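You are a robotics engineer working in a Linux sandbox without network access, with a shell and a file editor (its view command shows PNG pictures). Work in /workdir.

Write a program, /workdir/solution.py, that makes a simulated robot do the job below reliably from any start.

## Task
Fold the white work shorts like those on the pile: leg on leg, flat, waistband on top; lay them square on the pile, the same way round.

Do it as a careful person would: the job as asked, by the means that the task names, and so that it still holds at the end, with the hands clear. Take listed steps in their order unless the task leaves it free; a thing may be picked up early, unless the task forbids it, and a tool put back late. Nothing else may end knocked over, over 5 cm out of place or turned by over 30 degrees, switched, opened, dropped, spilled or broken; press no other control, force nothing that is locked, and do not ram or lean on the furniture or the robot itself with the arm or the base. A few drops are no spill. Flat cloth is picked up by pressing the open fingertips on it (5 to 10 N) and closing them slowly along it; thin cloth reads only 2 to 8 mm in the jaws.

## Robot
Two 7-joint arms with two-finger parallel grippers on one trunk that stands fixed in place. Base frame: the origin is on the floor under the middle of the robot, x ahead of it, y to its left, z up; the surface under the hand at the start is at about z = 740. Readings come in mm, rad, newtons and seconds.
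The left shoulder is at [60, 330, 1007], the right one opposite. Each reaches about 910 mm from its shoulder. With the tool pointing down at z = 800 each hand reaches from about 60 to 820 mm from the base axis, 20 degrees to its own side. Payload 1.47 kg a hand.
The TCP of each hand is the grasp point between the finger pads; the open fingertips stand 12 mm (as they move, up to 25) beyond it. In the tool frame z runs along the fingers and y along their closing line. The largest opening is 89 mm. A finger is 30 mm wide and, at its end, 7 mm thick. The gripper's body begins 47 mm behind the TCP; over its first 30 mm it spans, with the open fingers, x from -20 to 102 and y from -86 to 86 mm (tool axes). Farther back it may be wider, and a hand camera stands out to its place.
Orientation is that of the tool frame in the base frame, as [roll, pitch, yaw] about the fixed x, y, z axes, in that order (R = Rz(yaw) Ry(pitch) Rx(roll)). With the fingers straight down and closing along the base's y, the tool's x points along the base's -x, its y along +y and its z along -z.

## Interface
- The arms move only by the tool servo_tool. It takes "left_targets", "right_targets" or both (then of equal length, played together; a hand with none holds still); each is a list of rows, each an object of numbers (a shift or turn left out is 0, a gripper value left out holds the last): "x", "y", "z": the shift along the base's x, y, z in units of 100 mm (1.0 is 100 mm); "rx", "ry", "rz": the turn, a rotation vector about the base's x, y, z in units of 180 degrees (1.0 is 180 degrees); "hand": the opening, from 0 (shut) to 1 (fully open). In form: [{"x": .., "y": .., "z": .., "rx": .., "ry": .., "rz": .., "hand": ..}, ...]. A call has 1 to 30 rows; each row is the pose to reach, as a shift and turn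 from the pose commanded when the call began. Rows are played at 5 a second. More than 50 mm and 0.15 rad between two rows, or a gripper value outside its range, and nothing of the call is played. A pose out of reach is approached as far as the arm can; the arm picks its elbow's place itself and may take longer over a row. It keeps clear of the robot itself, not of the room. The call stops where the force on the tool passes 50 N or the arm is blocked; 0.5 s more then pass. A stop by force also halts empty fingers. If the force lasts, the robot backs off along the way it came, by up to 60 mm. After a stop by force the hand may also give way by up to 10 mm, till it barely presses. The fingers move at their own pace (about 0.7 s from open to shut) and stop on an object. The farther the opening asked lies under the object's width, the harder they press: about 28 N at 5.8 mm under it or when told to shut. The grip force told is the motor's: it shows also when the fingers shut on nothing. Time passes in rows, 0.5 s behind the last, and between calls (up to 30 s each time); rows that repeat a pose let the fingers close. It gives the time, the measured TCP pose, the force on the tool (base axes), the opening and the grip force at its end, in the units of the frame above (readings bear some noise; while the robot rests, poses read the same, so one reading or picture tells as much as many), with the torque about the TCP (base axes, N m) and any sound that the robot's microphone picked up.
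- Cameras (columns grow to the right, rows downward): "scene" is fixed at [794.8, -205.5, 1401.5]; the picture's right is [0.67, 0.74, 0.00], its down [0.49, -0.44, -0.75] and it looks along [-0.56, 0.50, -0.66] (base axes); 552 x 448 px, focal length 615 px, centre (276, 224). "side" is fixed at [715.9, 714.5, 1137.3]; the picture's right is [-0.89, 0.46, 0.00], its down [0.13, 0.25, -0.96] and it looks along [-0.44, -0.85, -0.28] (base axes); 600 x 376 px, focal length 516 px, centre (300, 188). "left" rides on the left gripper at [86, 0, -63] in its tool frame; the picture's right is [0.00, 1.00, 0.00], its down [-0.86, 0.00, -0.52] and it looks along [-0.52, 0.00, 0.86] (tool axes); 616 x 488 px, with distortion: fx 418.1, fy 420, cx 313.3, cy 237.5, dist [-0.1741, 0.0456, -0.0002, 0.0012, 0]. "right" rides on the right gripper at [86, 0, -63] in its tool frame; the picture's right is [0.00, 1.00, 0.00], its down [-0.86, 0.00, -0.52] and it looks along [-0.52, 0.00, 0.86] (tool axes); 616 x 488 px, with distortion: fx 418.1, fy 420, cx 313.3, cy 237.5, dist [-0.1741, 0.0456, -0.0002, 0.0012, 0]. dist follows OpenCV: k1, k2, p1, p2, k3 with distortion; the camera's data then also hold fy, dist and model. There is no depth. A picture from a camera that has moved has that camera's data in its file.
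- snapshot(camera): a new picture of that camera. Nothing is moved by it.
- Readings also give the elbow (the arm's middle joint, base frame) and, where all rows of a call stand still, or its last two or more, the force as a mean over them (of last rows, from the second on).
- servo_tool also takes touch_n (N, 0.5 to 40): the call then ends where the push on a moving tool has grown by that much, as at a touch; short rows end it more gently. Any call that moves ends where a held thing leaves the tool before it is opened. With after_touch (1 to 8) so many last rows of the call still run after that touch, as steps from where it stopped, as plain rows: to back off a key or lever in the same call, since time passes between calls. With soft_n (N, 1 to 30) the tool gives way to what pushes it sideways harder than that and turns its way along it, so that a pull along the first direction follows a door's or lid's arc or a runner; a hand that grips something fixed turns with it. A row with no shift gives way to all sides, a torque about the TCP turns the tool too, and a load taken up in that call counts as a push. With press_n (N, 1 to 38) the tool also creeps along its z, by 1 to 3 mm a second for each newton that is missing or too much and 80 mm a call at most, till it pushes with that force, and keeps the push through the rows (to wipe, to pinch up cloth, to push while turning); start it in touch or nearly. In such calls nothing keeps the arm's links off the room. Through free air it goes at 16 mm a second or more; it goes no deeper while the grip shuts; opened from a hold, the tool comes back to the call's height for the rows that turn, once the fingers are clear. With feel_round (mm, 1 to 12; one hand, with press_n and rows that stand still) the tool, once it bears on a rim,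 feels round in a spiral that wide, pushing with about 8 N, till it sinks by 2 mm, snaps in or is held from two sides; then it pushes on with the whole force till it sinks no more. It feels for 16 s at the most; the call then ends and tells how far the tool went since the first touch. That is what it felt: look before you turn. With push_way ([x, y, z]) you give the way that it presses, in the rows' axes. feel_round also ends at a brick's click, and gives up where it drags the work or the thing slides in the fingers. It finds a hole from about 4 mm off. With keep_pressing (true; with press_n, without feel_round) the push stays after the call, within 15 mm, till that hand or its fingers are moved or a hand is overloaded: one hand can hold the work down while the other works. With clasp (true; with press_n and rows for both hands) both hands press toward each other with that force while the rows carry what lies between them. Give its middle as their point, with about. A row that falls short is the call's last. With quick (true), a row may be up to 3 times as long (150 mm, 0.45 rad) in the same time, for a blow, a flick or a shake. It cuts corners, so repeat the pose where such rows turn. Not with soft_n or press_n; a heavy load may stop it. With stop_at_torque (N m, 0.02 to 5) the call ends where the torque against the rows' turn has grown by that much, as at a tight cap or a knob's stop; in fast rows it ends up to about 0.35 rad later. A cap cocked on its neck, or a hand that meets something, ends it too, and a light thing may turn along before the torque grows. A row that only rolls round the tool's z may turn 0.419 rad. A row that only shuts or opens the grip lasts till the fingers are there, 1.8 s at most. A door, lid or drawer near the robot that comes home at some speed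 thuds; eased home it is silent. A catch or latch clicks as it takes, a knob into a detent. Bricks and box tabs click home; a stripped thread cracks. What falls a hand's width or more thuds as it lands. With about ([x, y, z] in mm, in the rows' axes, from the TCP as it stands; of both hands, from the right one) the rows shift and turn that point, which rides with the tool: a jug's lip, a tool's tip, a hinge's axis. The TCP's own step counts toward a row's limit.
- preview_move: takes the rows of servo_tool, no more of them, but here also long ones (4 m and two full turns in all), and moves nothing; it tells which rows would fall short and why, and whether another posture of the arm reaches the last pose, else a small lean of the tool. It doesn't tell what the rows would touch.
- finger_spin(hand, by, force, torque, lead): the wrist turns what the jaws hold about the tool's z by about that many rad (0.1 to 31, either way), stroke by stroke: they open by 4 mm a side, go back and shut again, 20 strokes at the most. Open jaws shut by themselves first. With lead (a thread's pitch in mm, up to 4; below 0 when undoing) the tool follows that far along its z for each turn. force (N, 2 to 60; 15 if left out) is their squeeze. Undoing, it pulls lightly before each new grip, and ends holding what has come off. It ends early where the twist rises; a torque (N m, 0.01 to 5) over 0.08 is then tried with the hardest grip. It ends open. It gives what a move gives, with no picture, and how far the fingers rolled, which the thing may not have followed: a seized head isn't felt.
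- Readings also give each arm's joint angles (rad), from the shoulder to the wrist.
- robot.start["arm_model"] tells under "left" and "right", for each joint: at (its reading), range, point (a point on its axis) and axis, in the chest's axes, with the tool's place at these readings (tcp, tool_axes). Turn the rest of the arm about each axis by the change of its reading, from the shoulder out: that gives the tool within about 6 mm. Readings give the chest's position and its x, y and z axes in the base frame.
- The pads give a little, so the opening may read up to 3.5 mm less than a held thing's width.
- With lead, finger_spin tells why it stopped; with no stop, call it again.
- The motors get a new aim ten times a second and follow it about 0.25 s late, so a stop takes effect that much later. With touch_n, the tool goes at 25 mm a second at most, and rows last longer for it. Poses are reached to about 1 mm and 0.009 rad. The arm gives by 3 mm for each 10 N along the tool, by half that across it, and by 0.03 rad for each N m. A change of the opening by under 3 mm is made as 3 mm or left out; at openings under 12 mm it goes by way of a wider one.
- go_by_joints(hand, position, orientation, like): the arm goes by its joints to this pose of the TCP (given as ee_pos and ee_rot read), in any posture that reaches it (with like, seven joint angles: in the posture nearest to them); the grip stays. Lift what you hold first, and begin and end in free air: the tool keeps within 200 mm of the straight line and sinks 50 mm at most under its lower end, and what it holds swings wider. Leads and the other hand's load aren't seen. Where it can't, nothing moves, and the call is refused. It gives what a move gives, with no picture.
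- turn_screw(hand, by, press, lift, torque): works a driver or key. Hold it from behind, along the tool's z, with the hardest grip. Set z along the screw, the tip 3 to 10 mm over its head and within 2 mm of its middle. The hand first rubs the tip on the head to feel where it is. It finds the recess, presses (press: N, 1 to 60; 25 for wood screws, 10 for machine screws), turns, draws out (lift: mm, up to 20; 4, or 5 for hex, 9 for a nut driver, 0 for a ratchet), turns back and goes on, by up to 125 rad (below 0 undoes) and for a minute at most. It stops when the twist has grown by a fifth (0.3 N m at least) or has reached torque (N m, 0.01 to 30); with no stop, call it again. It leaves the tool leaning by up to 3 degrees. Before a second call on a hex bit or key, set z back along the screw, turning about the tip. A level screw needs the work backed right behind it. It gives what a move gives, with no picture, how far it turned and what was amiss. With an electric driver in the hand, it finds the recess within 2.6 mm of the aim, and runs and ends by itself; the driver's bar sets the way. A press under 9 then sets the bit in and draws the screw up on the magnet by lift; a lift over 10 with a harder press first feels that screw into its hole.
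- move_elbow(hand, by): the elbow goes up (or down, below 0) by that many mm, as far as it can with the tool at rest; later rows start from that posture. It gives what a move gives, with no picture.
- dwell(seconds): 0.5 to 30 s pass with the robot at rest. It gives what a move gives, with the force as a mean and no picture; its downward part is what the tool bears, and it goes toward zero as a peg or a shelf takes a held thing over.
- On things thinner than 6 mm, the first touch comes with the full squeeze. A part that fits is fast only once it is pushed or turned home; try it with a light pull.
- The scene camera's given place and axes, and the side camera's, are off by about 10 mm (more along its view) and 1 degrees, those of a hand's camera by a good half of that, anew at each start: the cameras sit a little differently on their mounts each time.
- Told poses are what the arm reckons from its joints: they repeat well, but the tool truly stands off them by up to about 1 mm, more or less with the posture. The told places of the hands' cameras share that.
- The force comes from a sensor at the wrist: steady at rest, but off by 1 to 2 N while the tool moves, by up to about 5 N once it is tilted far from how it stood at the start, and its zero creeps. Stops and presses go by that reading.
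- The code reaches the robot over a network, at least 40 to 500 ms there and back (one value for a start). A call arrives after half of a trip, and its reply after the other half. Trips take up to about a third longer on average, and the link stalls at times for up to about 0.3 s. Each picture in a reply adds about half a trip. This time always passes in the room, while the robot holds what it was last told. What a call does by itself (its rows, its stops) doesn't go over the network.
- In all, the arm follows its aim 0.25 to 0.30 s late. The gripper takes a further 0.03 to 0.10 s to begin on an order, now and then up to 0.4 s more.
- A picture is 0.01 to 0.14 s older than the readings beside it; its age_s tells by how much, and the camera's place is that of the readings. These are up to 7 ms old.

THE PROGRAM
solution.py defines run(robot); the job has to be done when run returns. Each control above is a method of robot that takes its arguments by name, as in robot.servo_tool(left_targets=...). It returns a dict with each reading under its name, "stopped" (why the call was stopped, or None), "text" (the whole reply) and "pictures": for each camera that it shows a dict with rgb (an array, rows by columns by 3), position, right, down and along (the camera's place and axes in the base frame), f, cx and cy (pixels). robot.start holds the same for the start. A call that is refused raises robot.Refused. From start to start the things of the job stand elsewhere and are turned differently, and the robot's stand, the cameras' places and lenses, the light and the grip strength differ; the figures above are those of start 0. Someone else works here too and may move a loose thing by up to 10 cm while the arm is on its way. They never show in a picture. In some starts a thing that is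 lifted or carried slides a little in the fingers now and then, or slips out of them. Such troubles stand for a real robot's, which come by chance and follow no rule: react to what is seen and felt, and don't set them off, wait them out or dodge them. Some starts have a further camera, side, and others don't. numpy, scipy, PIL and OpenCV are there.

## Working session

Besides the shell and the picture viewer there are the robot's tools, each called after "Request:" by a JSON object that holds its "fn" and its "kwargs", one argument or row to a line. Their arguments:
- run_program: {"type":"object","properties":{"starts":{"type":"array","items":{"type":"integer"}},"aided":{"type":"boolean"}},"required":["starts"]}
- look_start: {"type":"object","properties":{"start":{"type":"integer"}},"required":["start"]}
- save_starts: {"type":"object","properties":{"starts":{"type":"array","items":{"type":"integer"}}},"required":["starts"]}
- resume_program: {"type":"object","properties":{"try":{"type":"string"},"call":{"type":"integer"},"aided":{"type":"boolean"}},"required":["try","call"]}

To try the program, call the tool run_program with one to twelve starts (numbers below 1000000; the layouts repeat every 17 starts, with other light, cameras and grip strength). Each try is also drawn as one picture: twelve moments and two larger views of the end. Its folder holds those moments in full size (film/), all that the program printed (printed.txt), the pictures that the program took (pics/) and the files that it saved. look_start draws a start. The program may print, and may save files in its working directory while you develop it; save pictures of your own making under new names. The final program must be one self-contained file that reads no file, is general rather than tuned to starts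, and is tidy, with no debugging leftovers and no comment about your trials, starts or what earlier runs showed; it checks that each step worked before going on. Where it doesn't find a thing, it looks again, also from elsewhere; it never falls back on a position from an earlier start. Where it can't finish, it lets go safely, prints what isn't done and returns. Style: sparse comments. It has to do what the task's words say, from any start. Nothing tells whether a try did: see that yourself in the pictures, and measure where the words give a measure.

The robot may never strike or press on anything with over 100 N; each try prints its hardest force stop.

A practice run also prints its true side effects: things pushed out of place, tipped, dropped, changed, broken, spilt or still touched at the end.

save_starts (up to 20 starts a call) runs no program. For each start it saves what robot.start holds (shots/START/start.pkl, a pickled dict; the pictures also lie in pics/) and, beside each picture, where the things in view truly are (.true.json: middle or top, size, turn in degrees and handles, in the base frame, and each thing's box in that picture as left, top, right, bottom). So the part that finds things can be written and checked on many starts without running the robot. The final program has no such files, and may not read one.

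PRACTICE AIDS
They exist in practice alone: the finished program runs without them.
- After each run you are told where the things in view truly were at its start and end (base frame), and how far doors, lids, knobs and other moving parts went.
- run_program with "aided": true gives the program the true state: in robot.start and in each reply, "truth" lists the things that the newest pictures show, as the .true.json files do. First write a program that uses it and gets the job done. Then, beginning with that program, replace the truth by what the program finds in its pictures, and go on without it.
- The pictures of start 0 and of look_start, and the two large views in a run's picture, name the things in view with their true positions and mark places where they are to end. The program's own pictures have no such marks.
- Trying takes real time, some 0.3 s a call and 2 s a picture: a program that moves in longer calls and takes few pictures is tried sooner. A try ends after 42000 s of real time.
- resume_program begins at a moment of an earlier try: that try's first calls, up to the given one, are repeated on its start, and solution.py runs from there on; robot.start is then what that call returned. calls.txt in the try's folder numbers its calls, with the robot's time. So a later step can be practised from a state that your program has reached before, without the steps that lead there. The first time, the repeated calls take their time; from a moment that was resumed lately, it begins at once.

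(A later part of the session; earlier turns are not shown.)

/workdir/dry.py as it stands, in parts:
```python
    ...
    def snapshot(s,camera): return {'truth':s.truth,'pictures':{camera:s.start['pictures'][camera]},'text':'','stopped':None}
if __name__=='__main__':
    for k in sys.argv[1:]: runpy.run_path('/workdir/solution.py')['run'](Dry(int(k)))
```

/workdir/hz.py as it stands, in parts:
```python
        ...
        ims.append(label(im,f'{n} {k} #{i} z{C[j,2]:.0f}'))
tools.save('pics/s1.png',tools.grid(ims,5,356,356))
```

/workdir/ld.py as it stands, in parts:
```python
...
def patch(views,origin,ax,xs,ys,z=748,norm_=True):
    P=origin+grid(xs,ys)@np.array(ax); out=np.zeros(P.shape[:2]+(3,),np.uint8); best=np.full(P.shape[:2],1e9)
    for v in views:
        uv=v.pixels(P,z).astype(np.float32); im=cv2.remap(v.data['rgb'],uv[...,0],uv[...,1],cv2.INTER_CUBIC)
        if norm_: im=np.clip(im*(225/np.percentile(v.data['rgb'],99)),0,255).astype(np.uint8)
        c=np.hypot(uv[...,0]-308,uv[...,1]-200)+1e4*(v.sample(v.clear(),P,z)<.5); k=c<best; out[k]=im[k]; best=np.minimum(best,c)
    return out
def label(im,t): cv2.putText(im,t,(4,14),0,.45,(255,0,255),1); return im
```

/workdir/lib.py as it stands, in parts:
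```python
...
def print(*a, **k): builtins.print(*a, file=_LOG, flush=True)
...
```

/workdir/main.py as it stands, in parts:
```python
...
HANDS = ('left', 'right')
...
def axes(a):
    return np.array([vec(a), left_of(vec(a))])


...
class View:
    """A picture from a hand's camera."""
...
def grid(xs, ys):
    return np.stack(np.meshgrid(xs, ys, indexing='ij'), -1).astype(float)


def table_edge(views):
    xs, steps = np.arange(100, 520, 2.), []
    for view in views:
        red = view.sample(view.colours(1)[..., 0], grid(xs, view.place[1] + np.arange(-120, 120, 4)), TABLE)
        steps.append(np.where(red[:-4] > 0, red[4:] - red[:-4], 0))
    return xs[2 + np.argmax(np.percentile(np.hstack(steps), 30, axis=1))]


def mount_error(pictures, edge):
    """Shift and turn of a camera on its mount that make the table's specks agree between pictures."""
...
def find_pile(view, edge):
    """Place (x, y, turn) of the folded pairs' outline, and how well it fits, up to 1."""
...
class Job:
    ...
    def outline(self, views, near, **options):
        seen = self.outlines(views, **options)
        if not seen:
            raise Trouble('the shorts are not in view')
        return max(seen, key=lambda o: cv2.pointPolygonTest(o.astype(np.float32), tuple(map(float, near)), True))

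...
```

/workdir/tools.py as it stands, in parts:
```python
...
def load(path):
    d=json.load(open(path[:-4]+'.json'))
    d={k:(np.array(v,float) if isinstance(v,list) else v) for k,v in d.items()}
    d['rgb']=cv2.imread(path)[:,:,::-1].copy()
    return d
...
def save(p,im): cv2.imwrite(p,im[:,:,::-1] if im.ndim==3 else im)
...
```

Request:
{"fn": "run_program", "kwargs": {
  "starts": [102,103,104,105,107,110,112,113,114,115,116,118],
  "aided": false
}}

```text
start 102: the program ran to its end; ended at 287 s after 153 calls; force stops 0; side effects: none; picture: runs/015_start102/film.png
truly, at the start (base frame, mm): white work shorts middle [481.0, 145.0, 773.0], its own corners (two of the hem, then the upper outer ends) [[438.0, 168.0, 741.0], [410.0, 54.0, 741.0], [511.0, 10.0, 745.0], [578.0, 145.0, 743.0]], the middle of its top edge [480.0, 66.0, 741.0], 19% lying open; folded white work shorts middle [506.0, 550.0, 764.0], turned -86.0 degrees; folded white work shorts middle [499.0, 550.0, 748.0], turned -88.0 degrees
truly, at the end (base frame, mm): white work shorts middle [491.0, 576.0, 785.0], its own corners (two of the hem, then the upper outer ends) [[561.0, 426.0, 774.0], [592.0, 438.0, 773.0], [642.0, 571.0, 784.0], [637.0, 548.0, 785.0]], the middle of its top edge [617.0, 728.0, 779.0], 30% lying open; press roller middle [370.0, -420.0, 772.0], turned -90.0 degrees; guide rod middle [430.0, -420.0, 772.0], turned -90.0 degrees; ribbed paste roller middle [300.0, -420.0, 772.0], turned -90.0 degrees; roller rest middle [395.0, -420.0, 758.0], turned -90.0 degrees; roll spindle middle [490.0, -427.0, 772.0], turned -90.0 degrees; folded white work shorts middle [506.0, 550.0, 764.0], turned -86.0 degrees; paster frame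 middle [425.0, -670.0, 791.0], turned -90.0 degrees

start 103: the program ran to its end; ended at 840 s after 465 calls; force stops 0; side effects: none; picture: runs/015_start103/film.png
truly, at the start (base frame, mm): white work shorts middle [505.0, 107.0, 773.0], its own corners (two of the hem, then the upper outer ends) [[456.0, 110.0, 741.0], [478.0, -6.0, 741.0], [588.0, -5.0, 745.0], [593.0, 146.0, 743.0]], the middle of its top edge [537.0, 34.0, 741.0], 19% lying open
truly, at the end (base frame, mm): white work shorts middle [493.0, 542.0, 782.0], its own corners (two of the hem, then the upper outer ends) [[589.0, 411.0, 775.0], [617.0, 413.0, 784.0], [640.0, 520.0, 785.0], [648.0, 566.0, 787.0]], the middle of its top edge [588.0, 687.0, 784.0], 30% lying open; press roller middle [370.0, -470.0, 772.0], turned -90.0 degrees; guide rod middle [430.0, -470.0, 772.0], turned -90.0 degrees; ribbed paste roller middle [300.0, -470.0, 772.0], turned -90.0 degrees; roller rest middle [395.0, -470.0, 758.0], turned -90.0 degrees; roll spindle middle [490.0, -477.0, 772.0], turned -90.0 degrees; folded white work shorts middle [512.0, 529.0, 764.0], turned -72.0 degrees; folded white work shorts middle [501.0, 533.0, 748.0], turned -74.0 degrees
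truly, parts that move: left window turns from 0 (shut) to 40 (open) degrees: 0 at the start, 0 to 0 on the way, 0 at the end

start 104: the program ran to its end; ended at 314 s after 155 calls; force stops 0; side effects: none; picture: runs/015_start104/film.png
truly, at the start (base frame, mm): white work shorts middle [531.0, 196.0, 773.0], its own corners (two of the hem, then the upper outer ends) [[482.0, 198.0, 741.0], [507.0, 83.0, 741.0], [617.0, 87.0, 745.0], [618.0, 238.0, 743.0]], the middle of its top edge [564.0, 123.0, 741.0], 19% lying open; ribbed paste roller middle [350.0, -420.0, 772.0], turned -90.0 degrees; press roller middle [420.0, -420.0, 772.0], turned -90.0 degrees
truly, at the end (base frame, mm): white work shorts middle [511.0, 631.0, 782.0], its own corners (two of the hem, then the upper outer ends) [[484.0, 480.0, 774.0], [513.0, 451.0, 775.0], [644.0, 536.0, 778.0], [625.0, 540.0, 789.0]], the middle of its top edge [701.0, 701.0, 780.0], 32% lying open; ribbed paste roller middle [350.0, -420.0, 772.0], turned -90.0 degrees; press roller middle [420.0, -420.0, 772.0], turned -90.0 degrees; guide rod middle [480.0, -420.0, 772.0], turned -90.0 degrees; roller rest middle [445.0, -420.0, 758.0], turned -90.0 degrees; roll spindle middle [540.0, -427.0, 772.0], turned -90.0 degrees

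start 105: the program ran to its end; ended at 332 s after 151 calls; force stops 0; side effects: none; picture: runs/015_start105/film.png
truly, at the start (base frame, mm): white work shorts middle [542.0, -174.0, 773.0], its own corners (two of the hem, then the upper outer ends) [[498.0, -155.0, 741.0], [480.0, -271.0, 741.0], [585.0, -306.0, 745.0], [639.0, -165.0, 743.0]], the middle of its top edge [549.0, -253.0, 741.0], 19% lying open; folded white work shorts middle [575.0, 303.0, 764.0], turned -99.0 degrees; folded white work shorts middle [571.0, 311.0, 748.0], turned -102.0 degrees
truly, at the end (base frame, mm): white work shorts middle [569.0, 324.0, 782.0], its own corners (two of the hem, then the upper outer ends) [[593.0, 193.0, 774.0], [637.0, 160.0, 772.0], [709.0, 256.0, 770.0], [685.0, 241.0, 792.0]], the middle of its top edge [722.0, 423.0, 798.0], 30% lying open; ribbed paste roller middle [350.0, -670.0, 772.0], turned -90.0 degrees; press roller middle [420.0, -670.0, 772.0], turned -90.0 degrees; folded white work shorts middle [575.0, 303.0, 764.0], turned -99.0 degrees

start 107: the program ran to its end; ended at 292 s after 154 calls; force stops 0; side effects: none; picture: runs/015_start107/film.png
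truly, at the start (base frame, mm): white work shorts middle [510.0, 4.0, 773.0], its own corners (two of the hem, then the upper outer ends) [[464.0, 20.0, 741.0], [453.0, -97.0, 741.0], [559.0, -126.0, 745.0], [606.0, 17.0, 743.0]], the middle of its top edge [520.0, -75.0, 741.0], 19% lying open; folded white work shorts middle [464.0, 398.0, 764.0], turned -92.0 degrees; folded white work shorts middle [456.0, 399.0, 748.0], turned -94.0 degrees
truly, at the end (base frame, mm): white work shorts middle [456.0, 410.0, 783.0], its own corners (two of the hem, then the upper outer ends) [[479.0, 256.0, 774.0], [524.0, 245.0, 770.0], [606.0, 356.0, 771.0], [594.0, 370.0, 789.0]], the middle of its top edge [604.0, 542.0, 777.0], 32% lying open; ribbed paste roller middle [350.0, -570.0, 772.0], turned -90.0 degrees; folded white work shorts middle [464.0, 398.0, 764.0], turned -92.0 degrees; press roller middle [420.0, -570.0, 772.0], turned -90.0 degrees; guide rod middle [480.0, -570.0, 772.0], turned -90.0 degrees; folded white work shorts middle [456.0, 399.0, 748.0], turned -94.0 degrees; roller rest middle [445.0, -570.0, 758.0], turned -90.0 degrees; roll spindle middle [540.0, -577.0, 772.0], turned -90.0 degrees

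start 110: the program ran to its end; ended at 307 s after 172 calls; force stops 0; side effects: none; picture: runs/015_start110/film.png
truly, at the start (base frame, mm): white work shorts middle [477.0, 183.0, 773.0], its own corners (two of the hem, then the upper outer ends) [[437.0, 211.0, 741.0], [396.0, 101.0, 741.0], [490.0, 45.0, 745.0], [573.0, 171.0, 743.0]], the middle of its top edge [466.0, 104.0, 741.0], 19% lying open; folded white work shorts middle [508.0, 662.0, 764.0], turned -70.0 degrees; folded white work shorts middle [495.0, 672.0, 748.0], turned -73.0 degrees
truly, at the end (base frame, mm): white work shorts middle [481.0, 679.0, 782.0], its own corners (two of the hem, then the upper outer ends) [[596.0, 543.0, 773.0], [630.0, 564.0, 778.0], [622.0, 724.0, 789.0], [623.0, 705.0, 793.0]], the middle of its top edge [552.0, 864.0, 778.0], 32% lying open; press roller middle [370.0, -320.0, 772.0], turned -90.0 degrees; guide rod middle [430.0, -320.0, 772.0], turned -90.0 degrees; roll spindle middle [490.0, -327.0, 772.0], turned -90.0 degrees; ribbed paste roller middle [300.0, -320.0, 772.0], turned -90.0 degrees; paster frame middle [425.0, -570.0, 791.0], turned -90.0 degrees; roller rest middle [395.0, -320.0, 758.0], turned -90.0 degrees

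start 112: the program ran to its end; ended at 270 s after 153 calls; force stops 0; side effects: none; picture: runs/015_start112/film.png
truly, at the start (base frame, mm): white work shorts middle [539.0, 162.0, 773.0], its own corners (two of the hem, then the upper outer ends) [[491.0, 152.0, 741.0], [544.0, 47.0, 741.0], [650.0, 79.0, 745.0], [612.0, 225.0, 743.0]], the middle of its top edge [590.0, 101.0, 741.0], 19% lying open; guide rod middle [480.0, -420.0, 772.0], turned -90.0 degrees; press roller middle [420.0, -420.0, 772.0], turned -90.0 degrees; roller rest middle [445.0, -420.0, 758.0], turned -90.0 degrees; ribbed paste roller middle [350.0, -420.0, 772.0], turned -90.0 degrees; folded white work shorts middle [517.0, 493.0, 764.0], turned -111.0 degrees
truly, at the end (base frame, mm): white work shorts middle [506.0, 521.0, 783.0], its own corners (two of the hem, then the upper outer ends) [[495.0, 372.0, 773.0], [524.0, 330.0, 772.0], [628.0, 437.0, 782.0], [625.0, 439.0, 794.0]], the middle of its top edge [685.0, 588.0, 774.0], 30% lying open; ribbed paste roller middle [350.0, -420.0, 772.0], turned -90.0 degrees; press roller middle [420.0, -420.0, 772.0], turned -90.0 degrees; guide rod middle [480.0, -420.0, 772.0], turned -90.0 degrees; roller rest middle [445.0, -420.0, 758.0], turned -90.0 degrees; roll spindle middle [540.0, -427.0, 772.0], turned -90.0 degrees; folded white work shorts middle [517.0, 493.0, 764.0], turned -111.0 degrees; folded white work shorts middle [523.0, 508.0, 748.0], turned -114.0 degrees

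start 113: the program ran to its end; ended at 824 s after 349 calls; force stops 0; side effects: none; picture: runs/015_start113/film.png
truly, at the start (base frame, mm): white work shorts middle [568.0, -193.0, 773.0], its own corners (two of the hem, then the upper outer ends) [[520.0, -183.0, 741.0], [528.0, -301.0, 741.0], [637.0, -313.0, 745.0], [660.0, -163.0, 743.0]], the middle of its top edge [591.0, -269.0, 741.0], 19% lying open
truly, at the end (base frame, mm): white work shorts middle [463.0, -172.0, 757.0], its own corners (two of the hem, then the upper outer ends) [[349.0, -450.0, 776.0], [335.0, 129.0, 752.0], [472.0, -208.0, 799.0], [590.0, -300.0, 751.0]], the middle of its top edge [485.0, -203.0, 744.0], 34% lying open
Not done: the waistband did not come free.

start 114: the program ran to its end; ended at 334 s after 153 calls; force stops 0; side effects: none; picture: runs/015_start114/film.png
truly, at the start (base frame, mm): white work shorts middle [488.0, 178.0, 773.0], its own corners (two of the hem, then the upper outer ends) [[443.0, 197.0, 741.0], [427.0, 80.0, 741.0], [532.0, 46.0, 745.0], [585.0, 188.0, 743.0]], the middle of its top edge [495.0, 99.0, 741.0], 19% lying open; folded white work shorts middle [482.0, 509.0, 764.0], turned -87.0 degrees; folded white work shorts middle [475.0, 508.0, 748.0], turned -90.0 degrees
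truly, at the end (base frame, mm): white work shorts middle [468.0, 535.0, 782.0], its own corners (two of the hem, then the upper outer ends) [[508.0, 393.0, 773.0], [568.0, 396.0, 778.0], [614.0, 509.0, 772.0], [602.0, 487.0, 786.0]], the middle of its top edge [595.0, 674.0, 795.0], 31% lying open; press roller middle [370.0, -420.0, 772.0], turned -90.0 degrees; guide rod middle [430.0, -420.0, 772.0], turned -90.0 degrees; ribbed paste roller middle [300.0, -420.0, 772.0], turned -90.0 degrees; roll spindle middle [490.0, -427.0, 772.0], turned -90.0 degrees; roller rest middle [395.0, -420.0, 758.0], turned -90.0 degrees; folded white work shorts middle [482.0, 509.0, 764.0], turned -87.0 degrees; folded white work shorts middle [475.0, 508.0, 748.0], turned -90.0 degrees; paster frame middle [425.0, -670.0, 791.0], turned -90.0 degrees

start 115: the program ran to its end; ended at 337 s after 190 calls; force stops 0; side effects: none; picture: runs/015_start115/film.png
truly, at the start (base frame, mm): white work shorts middle [589.0, -6.0, 773.0], its own corners (two of the hem, then the upper outer ends) [[540.0, -3.0, 741.0], [562.0, -119.0, 741.0], [672.0, -117.0, 745.0], [677.0, 34.0, 743.0]], the middle of its top edge [621.0, -79.0, 741.0], 19% lying open
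truly, at the end (base frame, mm): white work shorts middle [601.0, 366.0, 783.0], its own corners (two of the hem, then the upper outer ends) [[649.0, 213.0, 774.0], [676.0, 206.0, 786.0], [749.0, 327.0, 786.0], [737.0, 302.0, 786.0]], the middle of its top edge [749.0, 487.0, 791.0], 30% lying open; ribbed paste roller middle [450.0, -570.0, 772.0], turned -90.0 degrees; press roller middle [520.0, -570.0, 772.0], turned -90.0 degrees; roller rest middle [545.0, -570.0, 758.0], turned -90.0 degrees; guide rod middle [580.0, -570.0, 772.0], turned -90.0 degrees

start 116: the program ran to its end; ended at 287 s after 148 calls; force stops 0; side effects: none; picture: runs/015_start116/film.png
truly, at the start (base frame, mm): white work shorts middle [505.0, -5.0, 773.0], its own corners (two of the hem, then the upper outer ends) [[466.0, 23.0, 741.0], [422.0, -86.0, 741.0], [516.0, -144.0, 745.0], [601.0, -19.0, 743.0]], the middle of its top edge [493.0, -84.0, 741.0], 19% lying open
truly, at the end (base frame, mm): white work shorts middle [563.0, 479.0, 784.0], its own corners (two of the hem, then the upper outer ends) [[609.0, 331.0, 774.0], [632.0, 320.0, 782.0], [721.0, 449.0, 769.0], [700.0, 445.0, 791.0]], the middle of its top edge [696.0, 629.0, 789.0], 30% lying open; ribbed paste roller middle [350.0, -570.0, 772.0], turned -90.0 degrees; press roller middle [420.0, -570.0, 772.0], turned -90.0 degrees; guide rod middle [480.0, -570.0, 772.0], turned -90.0 degrees; roller rest middle [445.0, -570.0, 758.0], turned -90.0 degrees; folded white work shorts middle [580.0, 460.0, 764.0], turned -88.0 degrees; roll spindle middle [540.0, -577.0, 772.0], turned -90.0 degrees

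start 118: the program ran to its end; ended at 311 s after 155 calls; force stops 0; side effects: none; picture: runs/015_start118/film.png
truly, at the start (base frame, mm): white work shorts middle [616.0, 178.0, 773.0], its own corners (two of the hem, then the upper outer ends) [[572.0, 199.0, 741.0], [548.0, 85.0, 741.0], [651.0, 44.0, 745.0], [713.0, 181.0, 743.0]], the middle of its top edge [618.0, 98.0, 741.0], 19% lying open; folded white work shorts middle [535.0, 703.0, 764.0], turned -73.0 degrees; press roller middle [470.0, -320.0, 772.0], turned -90.0 degrees; ribbed paste roller middle [400.0, -320.0, 772.0], turned -90.0 degrees; guide rod middle [530.0, -320.0, 772.0], turned -90.0 degrees; folded white work shorts middle [525.0, 712.0, 748.0], turned -75.0 degrees; roller rest middle [495.0, -320.0, 758.0], turned -90.0 degrees
truly, at the end (base frame, mm): white work shorts middle [519.0, 716.0, 782.0], its own corners (two of the hem, then the upper outer ends) [[632.0, 589.0, 775.0], [662.0, 612.0, 781.0], [674.0, 728.0, 787.0], [666.0, 698.0, 789.0]], the middle of its top edge [613.0, 876.0, 800.0], 32% lying open; ribbed paste roller middle [400.0, -320.0, 772.0], turned -90.0 degrees; press roller middle [470.0, -320.0, 772.0], turned -90.0 degrees; guide rod middle [530.0, -320.0, 772.0], turned -90.0 degrees; paster frame middle [525.0, -570.0, 791.0], turned -90.0 degrees; roller rest middle [495.0, -320.0, 758.0], turned -90.0 degrees; roll spindle middle [590.0, -327.0, 772.0], turned -90.0 degrees
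```

```bash
cd /workdir; cmp main.py solution.py && echo same; ls runs/015_start113; ls runs/015_start102/pics | tr '\n' ' ' | cut -c1-900; echo; head -c 900 runs/015_start113/calls.txt; echo; cat tools.py | head -40
```

```text
same
calls.txt
film
film.png
pics
printed.txt
solution.py
000_left.json 000_left.png 000_right.json 000_right.png 000_scene.json 000_scene.png 000_side.json 000_side.png 009_left.json 009_left.png 010_right.json 010_right.png 015_left.json 015_left.png 016_right.json 016_right.png 021_left.json 021_left.png 022_right.json 022_right.png 027_left.json 027_left.png 031_left.json 031_left.png 034_left.json 034_left.png 038_left.json 038_left.png 042_left.json 042_left.png 057_right.json 057_right.png 076_left.json 076_left.png 080_left.json 080_left.png 097_left.json 097_left.png 100_left.json 100_left.png 114_left.json 114_left.png 117_left.json 117_left.png 132_right.json 132_right.png 135_right.json 135_right.png 140_left.json 140_left.png 184_left.json 184_left.png 

1 3.5 s go_by_joints
2 8.3 s go_by_joints
3 10.0 s servo_tool
4 12.0 s go_by_joints
5 14.4 s go_by_joints
6 16.1 s servo_tool
7 16.5 s snapshot
8 17.3 s snapshot
9 20.4 s go_by_joints
10 23.1 s go_by_joints
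11 25.4 s go_by_joints
12 27.1 s servo_tool
13 29.1 s go_by_joints
14 31.5 s go_by_joints
15 33.2 s servo_tool
16 33.7 s snapshot
17 34.5 s snapshot
18 37.3 s go_by_joints
19 40.2 s go_by_joints
20 41.8 s servo_tool
21 42.3 s snapshot
22 43.0 s snapshot
23 47.2 s go_by_joints
24 50.0 s go_by_joints
25 51.5 s servo_tool
26 52.1 s snapshot
27 52.8 s snapshot
28 55.8 s go_by_joints
29 58.5 s go_by_joints
30 60.1 s servo_tool
31 60.7 s snapshot
32 64.7 s go_by_joints
33 67.1 s servo_tool
34 67.5 s snapshot
35 69.9 s go_by_joints
36 71.5 s servo_tool
37 71.9 s snapshot
38 74.1 s go_by_joints
39 75.7 s servo_tool
40 76.2 s snapshot
41 78.3 s servo_tool
42 78.8 s snapshot
43 81.6 s go_by_joi
import numpy as np, cv2, json, glob, os, sys
def load(path):
    d=json.load(open(path[:-4]+'.json'))
    d={k:(np.array(v,float) if isinstance(v,list) else v) for k,v in d.items()}
    d['rgb']=cv2.imread(path)[:,:,::-1].copy()
    return d
def project(c,P):
    Q=np.asarray(P,float)-c['position']
    z=Q@c['along']; z=np.where(z>1,z,1e-3)
    x=Q@c['right']/z; y=Q@c['down']/z
    if 'dist' in c:
        k1,k2,p1,p2,k3=c['dist']; r2=np.minimum(x*x+y*y,4)
        g=1+k1*r2+k2*r2*r2+k3*r2**3
        x,y=x*g+2*p1*x*y+p2*(r2+2*x*x), y*g+p1*(r2+2*y*y)+2*p2*x*y
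    return np.stack([c['cx']+c['f']*x,c['cy']+c.get('fy',c['f'])*y],-1)
def ortho(c,x0,x1,y0,y1,z,res=1.0):
    # robot's view: up = +x, left = +y
    xs=np.arange(x1,x0,-res); ys=np.arange(y1,y0,-res)
    X,Y=np.meshgrid(xs,ys,indexing='ij')
    uv=project(c,np.stack([X,Y,np.full_like(X,z)],-1)).astype(np.float32)
    return cv2.remap(c['rgb'],uv[...,0],uv[...,1],cv2.INTER_CUBIC)
def gridlines(im,x1,y1,res=1.0,step=50):
    im=im.copy()
    h,w=im.shape[:2]
    for x in np.arange(np.floor(x1/step)*step,x1-h*res,-step):
        r=int((x1-x)/res); cv2.line(im,(0,r),(12,r),(255,255,0)); cv2.putText(im,str(int(x)),(14,r+4),0,.35,(255,255,0))
        for y in np.arange(np.floor(y1/step)*step,y1-w*res,-step):
            cv2.circle(im,(int((y1-y)/res),r),1,(0,255,255),-1)
    for y in np.arange(np.floor(y1/step)*step,y1-w*res,-step):
        q=int((y1-y)/res); cv2.line(im,(q,0),(q,8),(255,255,0)); cv2.putText(im,str(int(y)),(q-10,20),0,.35,(255,255,0))
    return im
def save(p,im): cv2.imwrite(p,im[:,:,::-1] if im.ndim==3 else im)
def grid(ims,nc,w=None,h=None):
    w=w or ims[0].shape[1]; h=h or ims[0].shape[0]
    out=[]
    for i in ims:
        s=min(w/i.shape[1],h/i.shape[0]); i=cv2.resize(i,None,fx=s,fy=s,interpolation=cv2.INTER_AREA)
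        if i.ndim==2: i=np.dstack([i]*3)
        o=np.zeros((h,w,3),np.uint8); o[:i.shape[0],:i.shape[1]]=i[:h,:w]; out.append(o)
    while len(out)%nc: out.append(np.zeros_like(out[0]))
```

View /workdir/runs/015_start113/film.png

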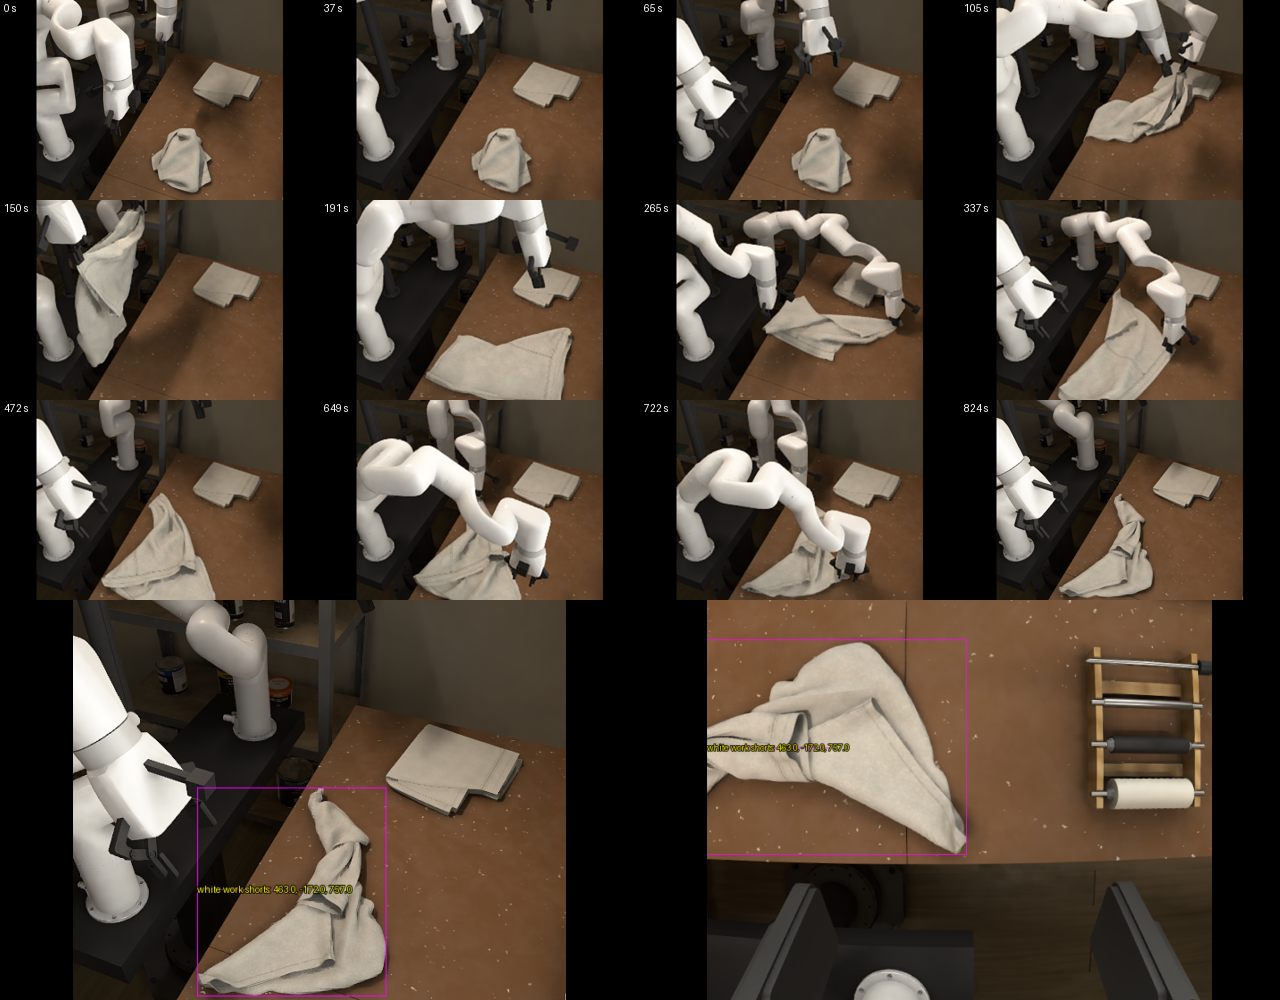

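```bash
cd /workdir; cat > ev2.py <<'E'
import sys, glob, numpy as np, cv2, tools, re
from main import *
from ld import patch, label
# unaided runs: packet in the true frame of the pile's top pair
TRUE={0:(506,550,4),1:(517,533,16),2:(509,604,-20),3:(575,303,-9),4:(447,506,16),5:(464,398,-2),6:(435,399,18),7:(596,423,15),8:(508,662,20),9:(468,496,21),10:(517,493,-21),11:(636,322,-10),12:(482,509,3),13:(614,336,-5),14:(580,460,2),15:(493,601,0),16:(535,703,17)}
MOVED=eval(sys.argv[2]) if len(sys.argv)>2 else {}
def cams(r):
    P={h:sorted(glob.glob(f'{r}/pics/*_{h}.png'))[1:] for h in HANDS}
    D={h:[tools.load(f) for f in P[h][:3]] for h in HANDS}
    edge=table_edge([View(D[h][0]) for h in HANDS])
    M={h:mount_error(D[h],edge) for h in HANDS}
    return P,M,table_edge([View(D[h][0],M[h]) for h in HANDS])
if __name__=='__main__':
    ims=[]
    for r in sorted(glob.glob(f'runs/{sys.argv[1]}_start*')):
        k=int(r.split('start')[-1]); P,M,edge=cams(r)
        v=View(tools.load(P['left'][-1]),M['left']); x,y,a=MOVED.get(k,TRUE[k%17]); A=axes(np.radians(a)); c=np.array([x,y],float); S=210
        j=Job.__new__(Job); j.edge=edge
        try:
            loc=(j.outline([v],c,z=790,with_pile=True)-c)@A.T
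            over=np.r_[loc.max(0)-(139,158.5),(-139,-158.5)-loc.min(0)].round().astype(int).tolist()
        except Trouble: over=None
        print(k,k%17,'over true box far,left,near,right',over,open(r+'/printed.txt').read().strip())
        im=patch([v],c,A,np.arange(S-20,-S+20,-1.),np.arange(S,-S,-1.),790)
        px=lambda b,a:(int(S-b),int(S-20-a))
        for m,col in ((0,(0,255,0)),(15,(255,255,0)),(-25,(0,200,255))): cv2.rectangle(im,px(158.5+m,139+m),px(-158.5-m,-139-m),col,1)
        ims.append(label(im,f'{k}({k%17}) {over}'))
    tools.save('pics/s1.png',tools.grid(ims,4,ims[0].shape[1],ims[0].shape[0]))
E
python3 ev2.py 015 "{103:(512,529,18)}"
```

```text
102 0 over true box far,left,near,right [-1, 13, 0, -14] 
103 1 over true box far,left,near,right [3, 0, -2, -6] 
104 2 over true box far,left,near,right [17, 10, 3, -6] 
105 3 over true box far,left,near,right [-1, -6, -4, -13] 
107 5 over true box far,left,near,right [1, -4, 5, 3] 
110 8 over true box far,left,near,right [-7, 18, 11, -7] 
112 10 over true box far,left,near,right [1, 1, 4, -4] 
113 11 over true box far,left,near,right [-9, -18, -6, -1] Not done: the waistband did not come free.
114 12 over true box far,left,near,right [-3, 6, 3, -16] 
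115 13 over true box far,left,near,right [-3, 9, 3, -16] 
116 14 over true box far,left,near,right [-2, 6, 7, -12] 
118 16 over true box far,left,near,right [1, -8, 2, -8] 
```

View /workdir/pics/s1.png

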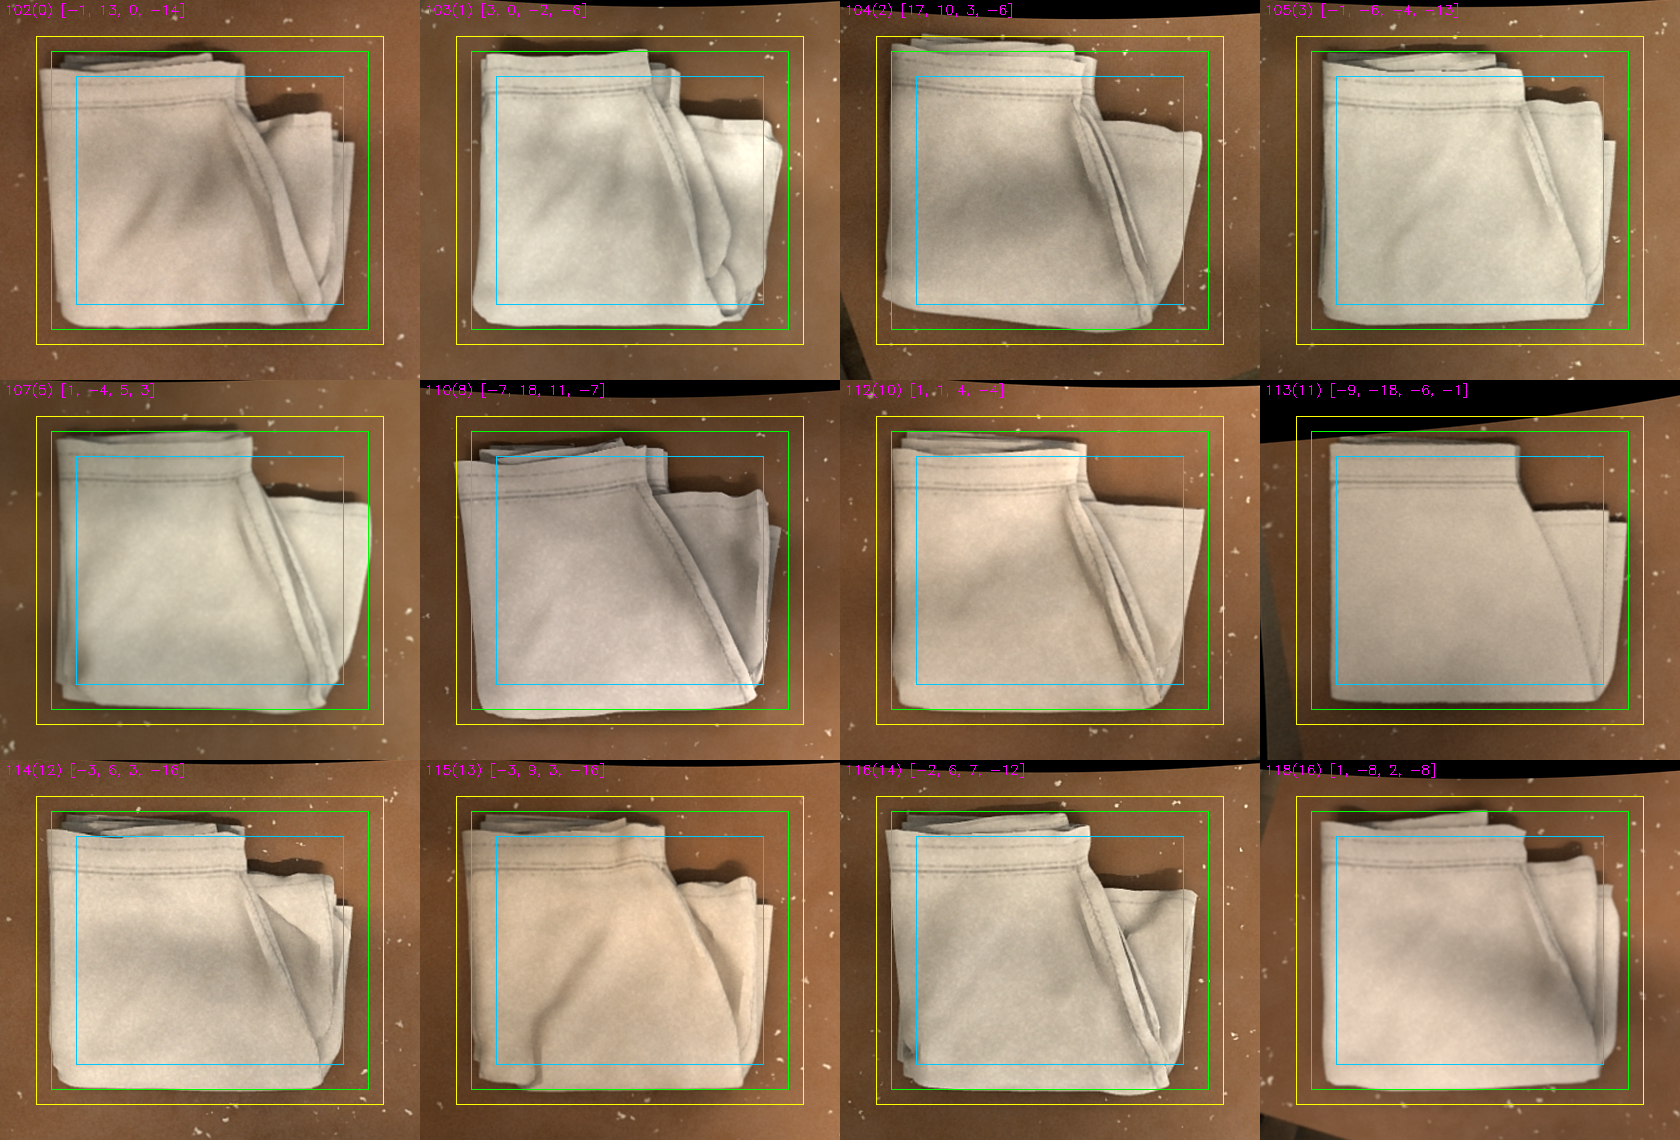

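```bash
cd /workdir; cat > ev3.py <<'E'
import sys, glob, numpy as np, cv2, tools
from main import *
from ld import patch, label
sys.argv=sys.argv[:2]
from ev2 import cams, TRUE
ims=[]
for r in sorted(glob.glob(f'runs/{sys.argv[1]}_start*')):
    k=int(r.split('start')[-1]); P,M,edge=cams(r)
    if 'Not done' in open(r+'/printed.txt').read(): continue
    V=[View(tools.load(f),M['left']) for f in P['left'][-5:]]
    # overhang look: the last one taken from 560 mm up
    i=max(n for n,v in enumerate(V) if abs(v.data['position'][2]-1300)<12)
    place,fit=find_pile(V[i-1],edge); A=axes(place[2]); t=TRUE[k%17]
    off=(np.array(t[:2])-place[:2])@A.T
    c=place[:2]+np.array([1.5,1.])@A
    j=Job.__new__(Job); j.edge=edge
    loc=(j.outline([V[i]],c,z=790,with_pile=True)-c)@A.T
    over=np.r_[loc.max(0)-(139,158.5),(-139,-158.5)-loc.min(0)].round().astype(int).tolist()
    print(k,k%17,'look',i-5,'fit %.2f'%fit,'true start - found',off.round(1),'%.1f deg'%(t[2]-np.degrees(place[2])),'over',over,'size',np.ptp(loc,axis=0).round())
    if i<4:
      for v,z in ((V[i-1],772),(V[i],790)):
        S=210; im=patch([v],c,A,np.arange(S-20,-S+20,-1.),np.arange(S,-S,-1.),z)
        px=lambda b,a:(int(S-b),int(S-20-a))
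        for m,col in ((0,(0,255,0)),(15,(255,255,0)),(-25,(0,200,255))): cv2.rectangle(im,px(158.5+m,139+m),px(-158.5-m,-139-m),col,1)
        ims.append(label(im,f'{k}({k%17}) {over if z>780 else "bare pile"}'))
tools.save('pics/s1.png',tools.grid(ims,4,ims[0].shape[1],ims[0].shape[0]))
E
python3 ev3.py 015
```

```text
102 0 look -1 fit 1.00 true start - found [2.  0.6] -0.2 deg over [-1, 12, -1, -14] size [276. 315.]
103 1 look -2 fit 1.00 true start - found [ 54.  152.9] -1.4 deg over [3, -3, 0, -5] size [281. 309.]
104 2 look -2 fit 0.97 true start - found [-1.3 64.8] -2.0 deg over [1, 7, 8, -6] size [287. 319.]
105 3 look -1 fit 0.99 true start - found [0.9 1.9] 0.1 deg over [-1, -5, -3, -14] size [274. 298.]
107 5 look -1 fit 0.98 true start - found [3.4 0.3] -0.9 deg over [3, -3, 4, 5] size [285. 319.]
110 8 look -2 fit 0.97 true start - found [ 98.7 290.1] -2.4 deg over [0, 15, 1, -6] size [280. 326.]
112 10 look -1 fit 0.96 true start - found [ 2.6 -0.3] 0.7 deg over [0, 0, 3, -3] size [281. 314.]
114 12 look -1 fit 0.99 true start - found [ 4.4 -1.1] 0.6 deg over [-2, 5, 0, -15] size [276. 307.]
115 13 look -1 fit 0.99 true start - found [ 3.9 -0.5] 0.3 deg over [-1, 8, 1, -14] size [277. 311.]
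116 14 look -1 fit 0.99 true start - found [3.4 1.3] -0.2 deg over [0, 6, 5, -12] size [283. 312.]
118 16 look -2 fit 0.95 true start - found [ 96.9 292.3] -2.4 deg over [7, -2, -4, -8] size [281. 307.]
```

View /workdir/pics/s1.png

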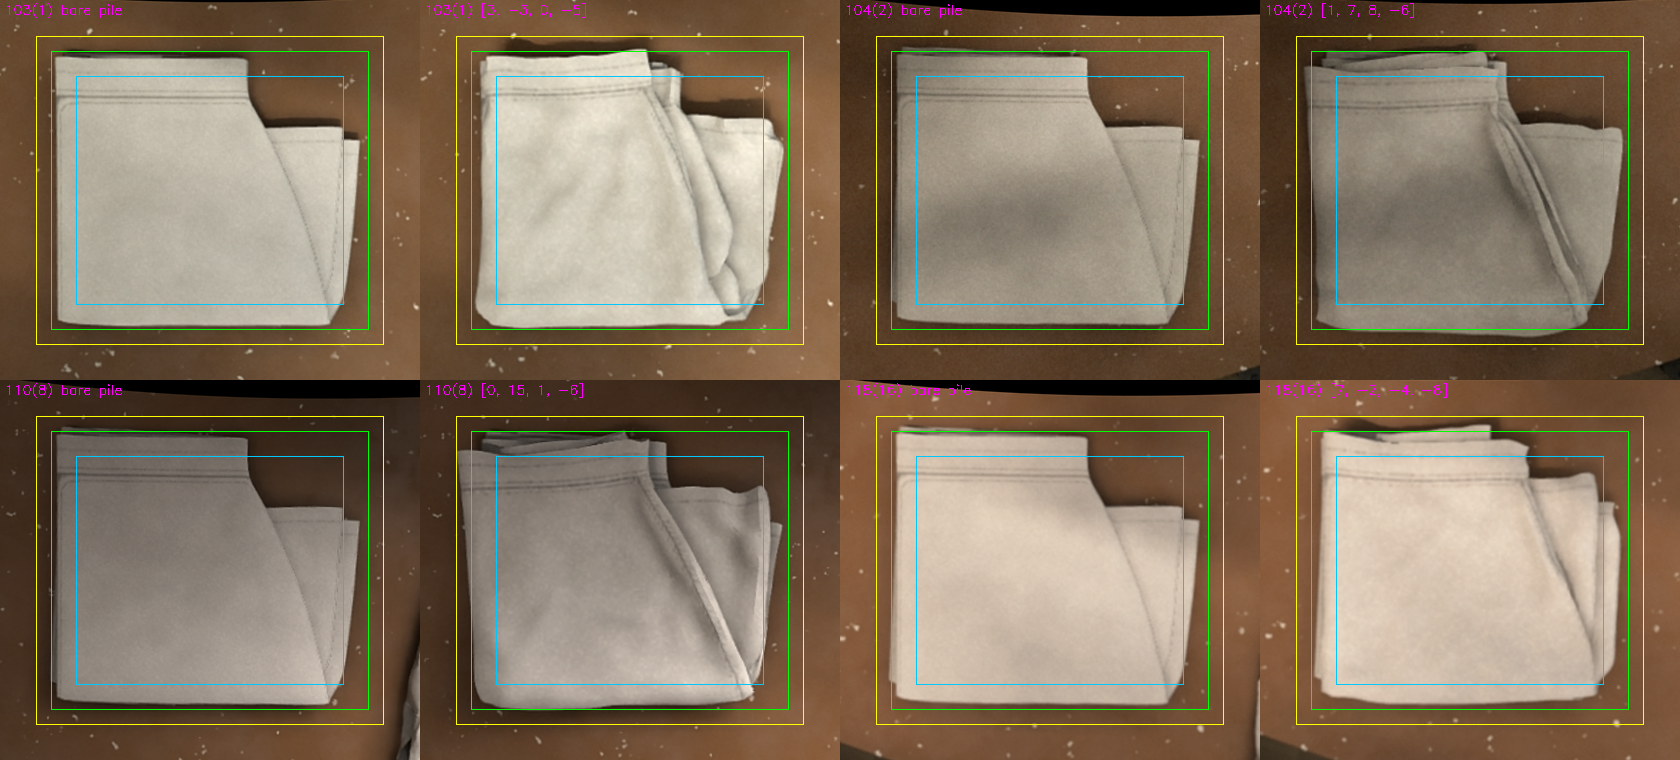

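```bash
cd /workdir; cat > seq2.py <<'E'
import sys, glob, numpy as np, tools
from main import *
from ld import patch, label
r=sys.argv[1]; a,b=int(sys.argv[2]),int(sys.argv[3]); sys.argv=sys.argv[:2]
from ev2 import cams
P,M,edge=cams(r)
F=sorted(P['left'][3:]+P['right'][3:])[a:b]; ims=[]
for f in F:
    h='left' if 'left' in f else 'right'; v=View(tools.load(f),M[h])
    ims.append(label(v.data['rgb'].copy(),f.split('/')[-1][:-4]+' '+str(v.data['position'].round().astype(int).tolist())))
print(len(P['left'])+len(P['right'])-6)
tools.save('pics/s1.png',tools.grid(ims,4,462,366))
E
python3 seq2.py runs/015_start113 0 16; cp pics/s1.png pics/s2.png; python3 seq2.py runs/015_start103 0 20
```

```text
40
51
```

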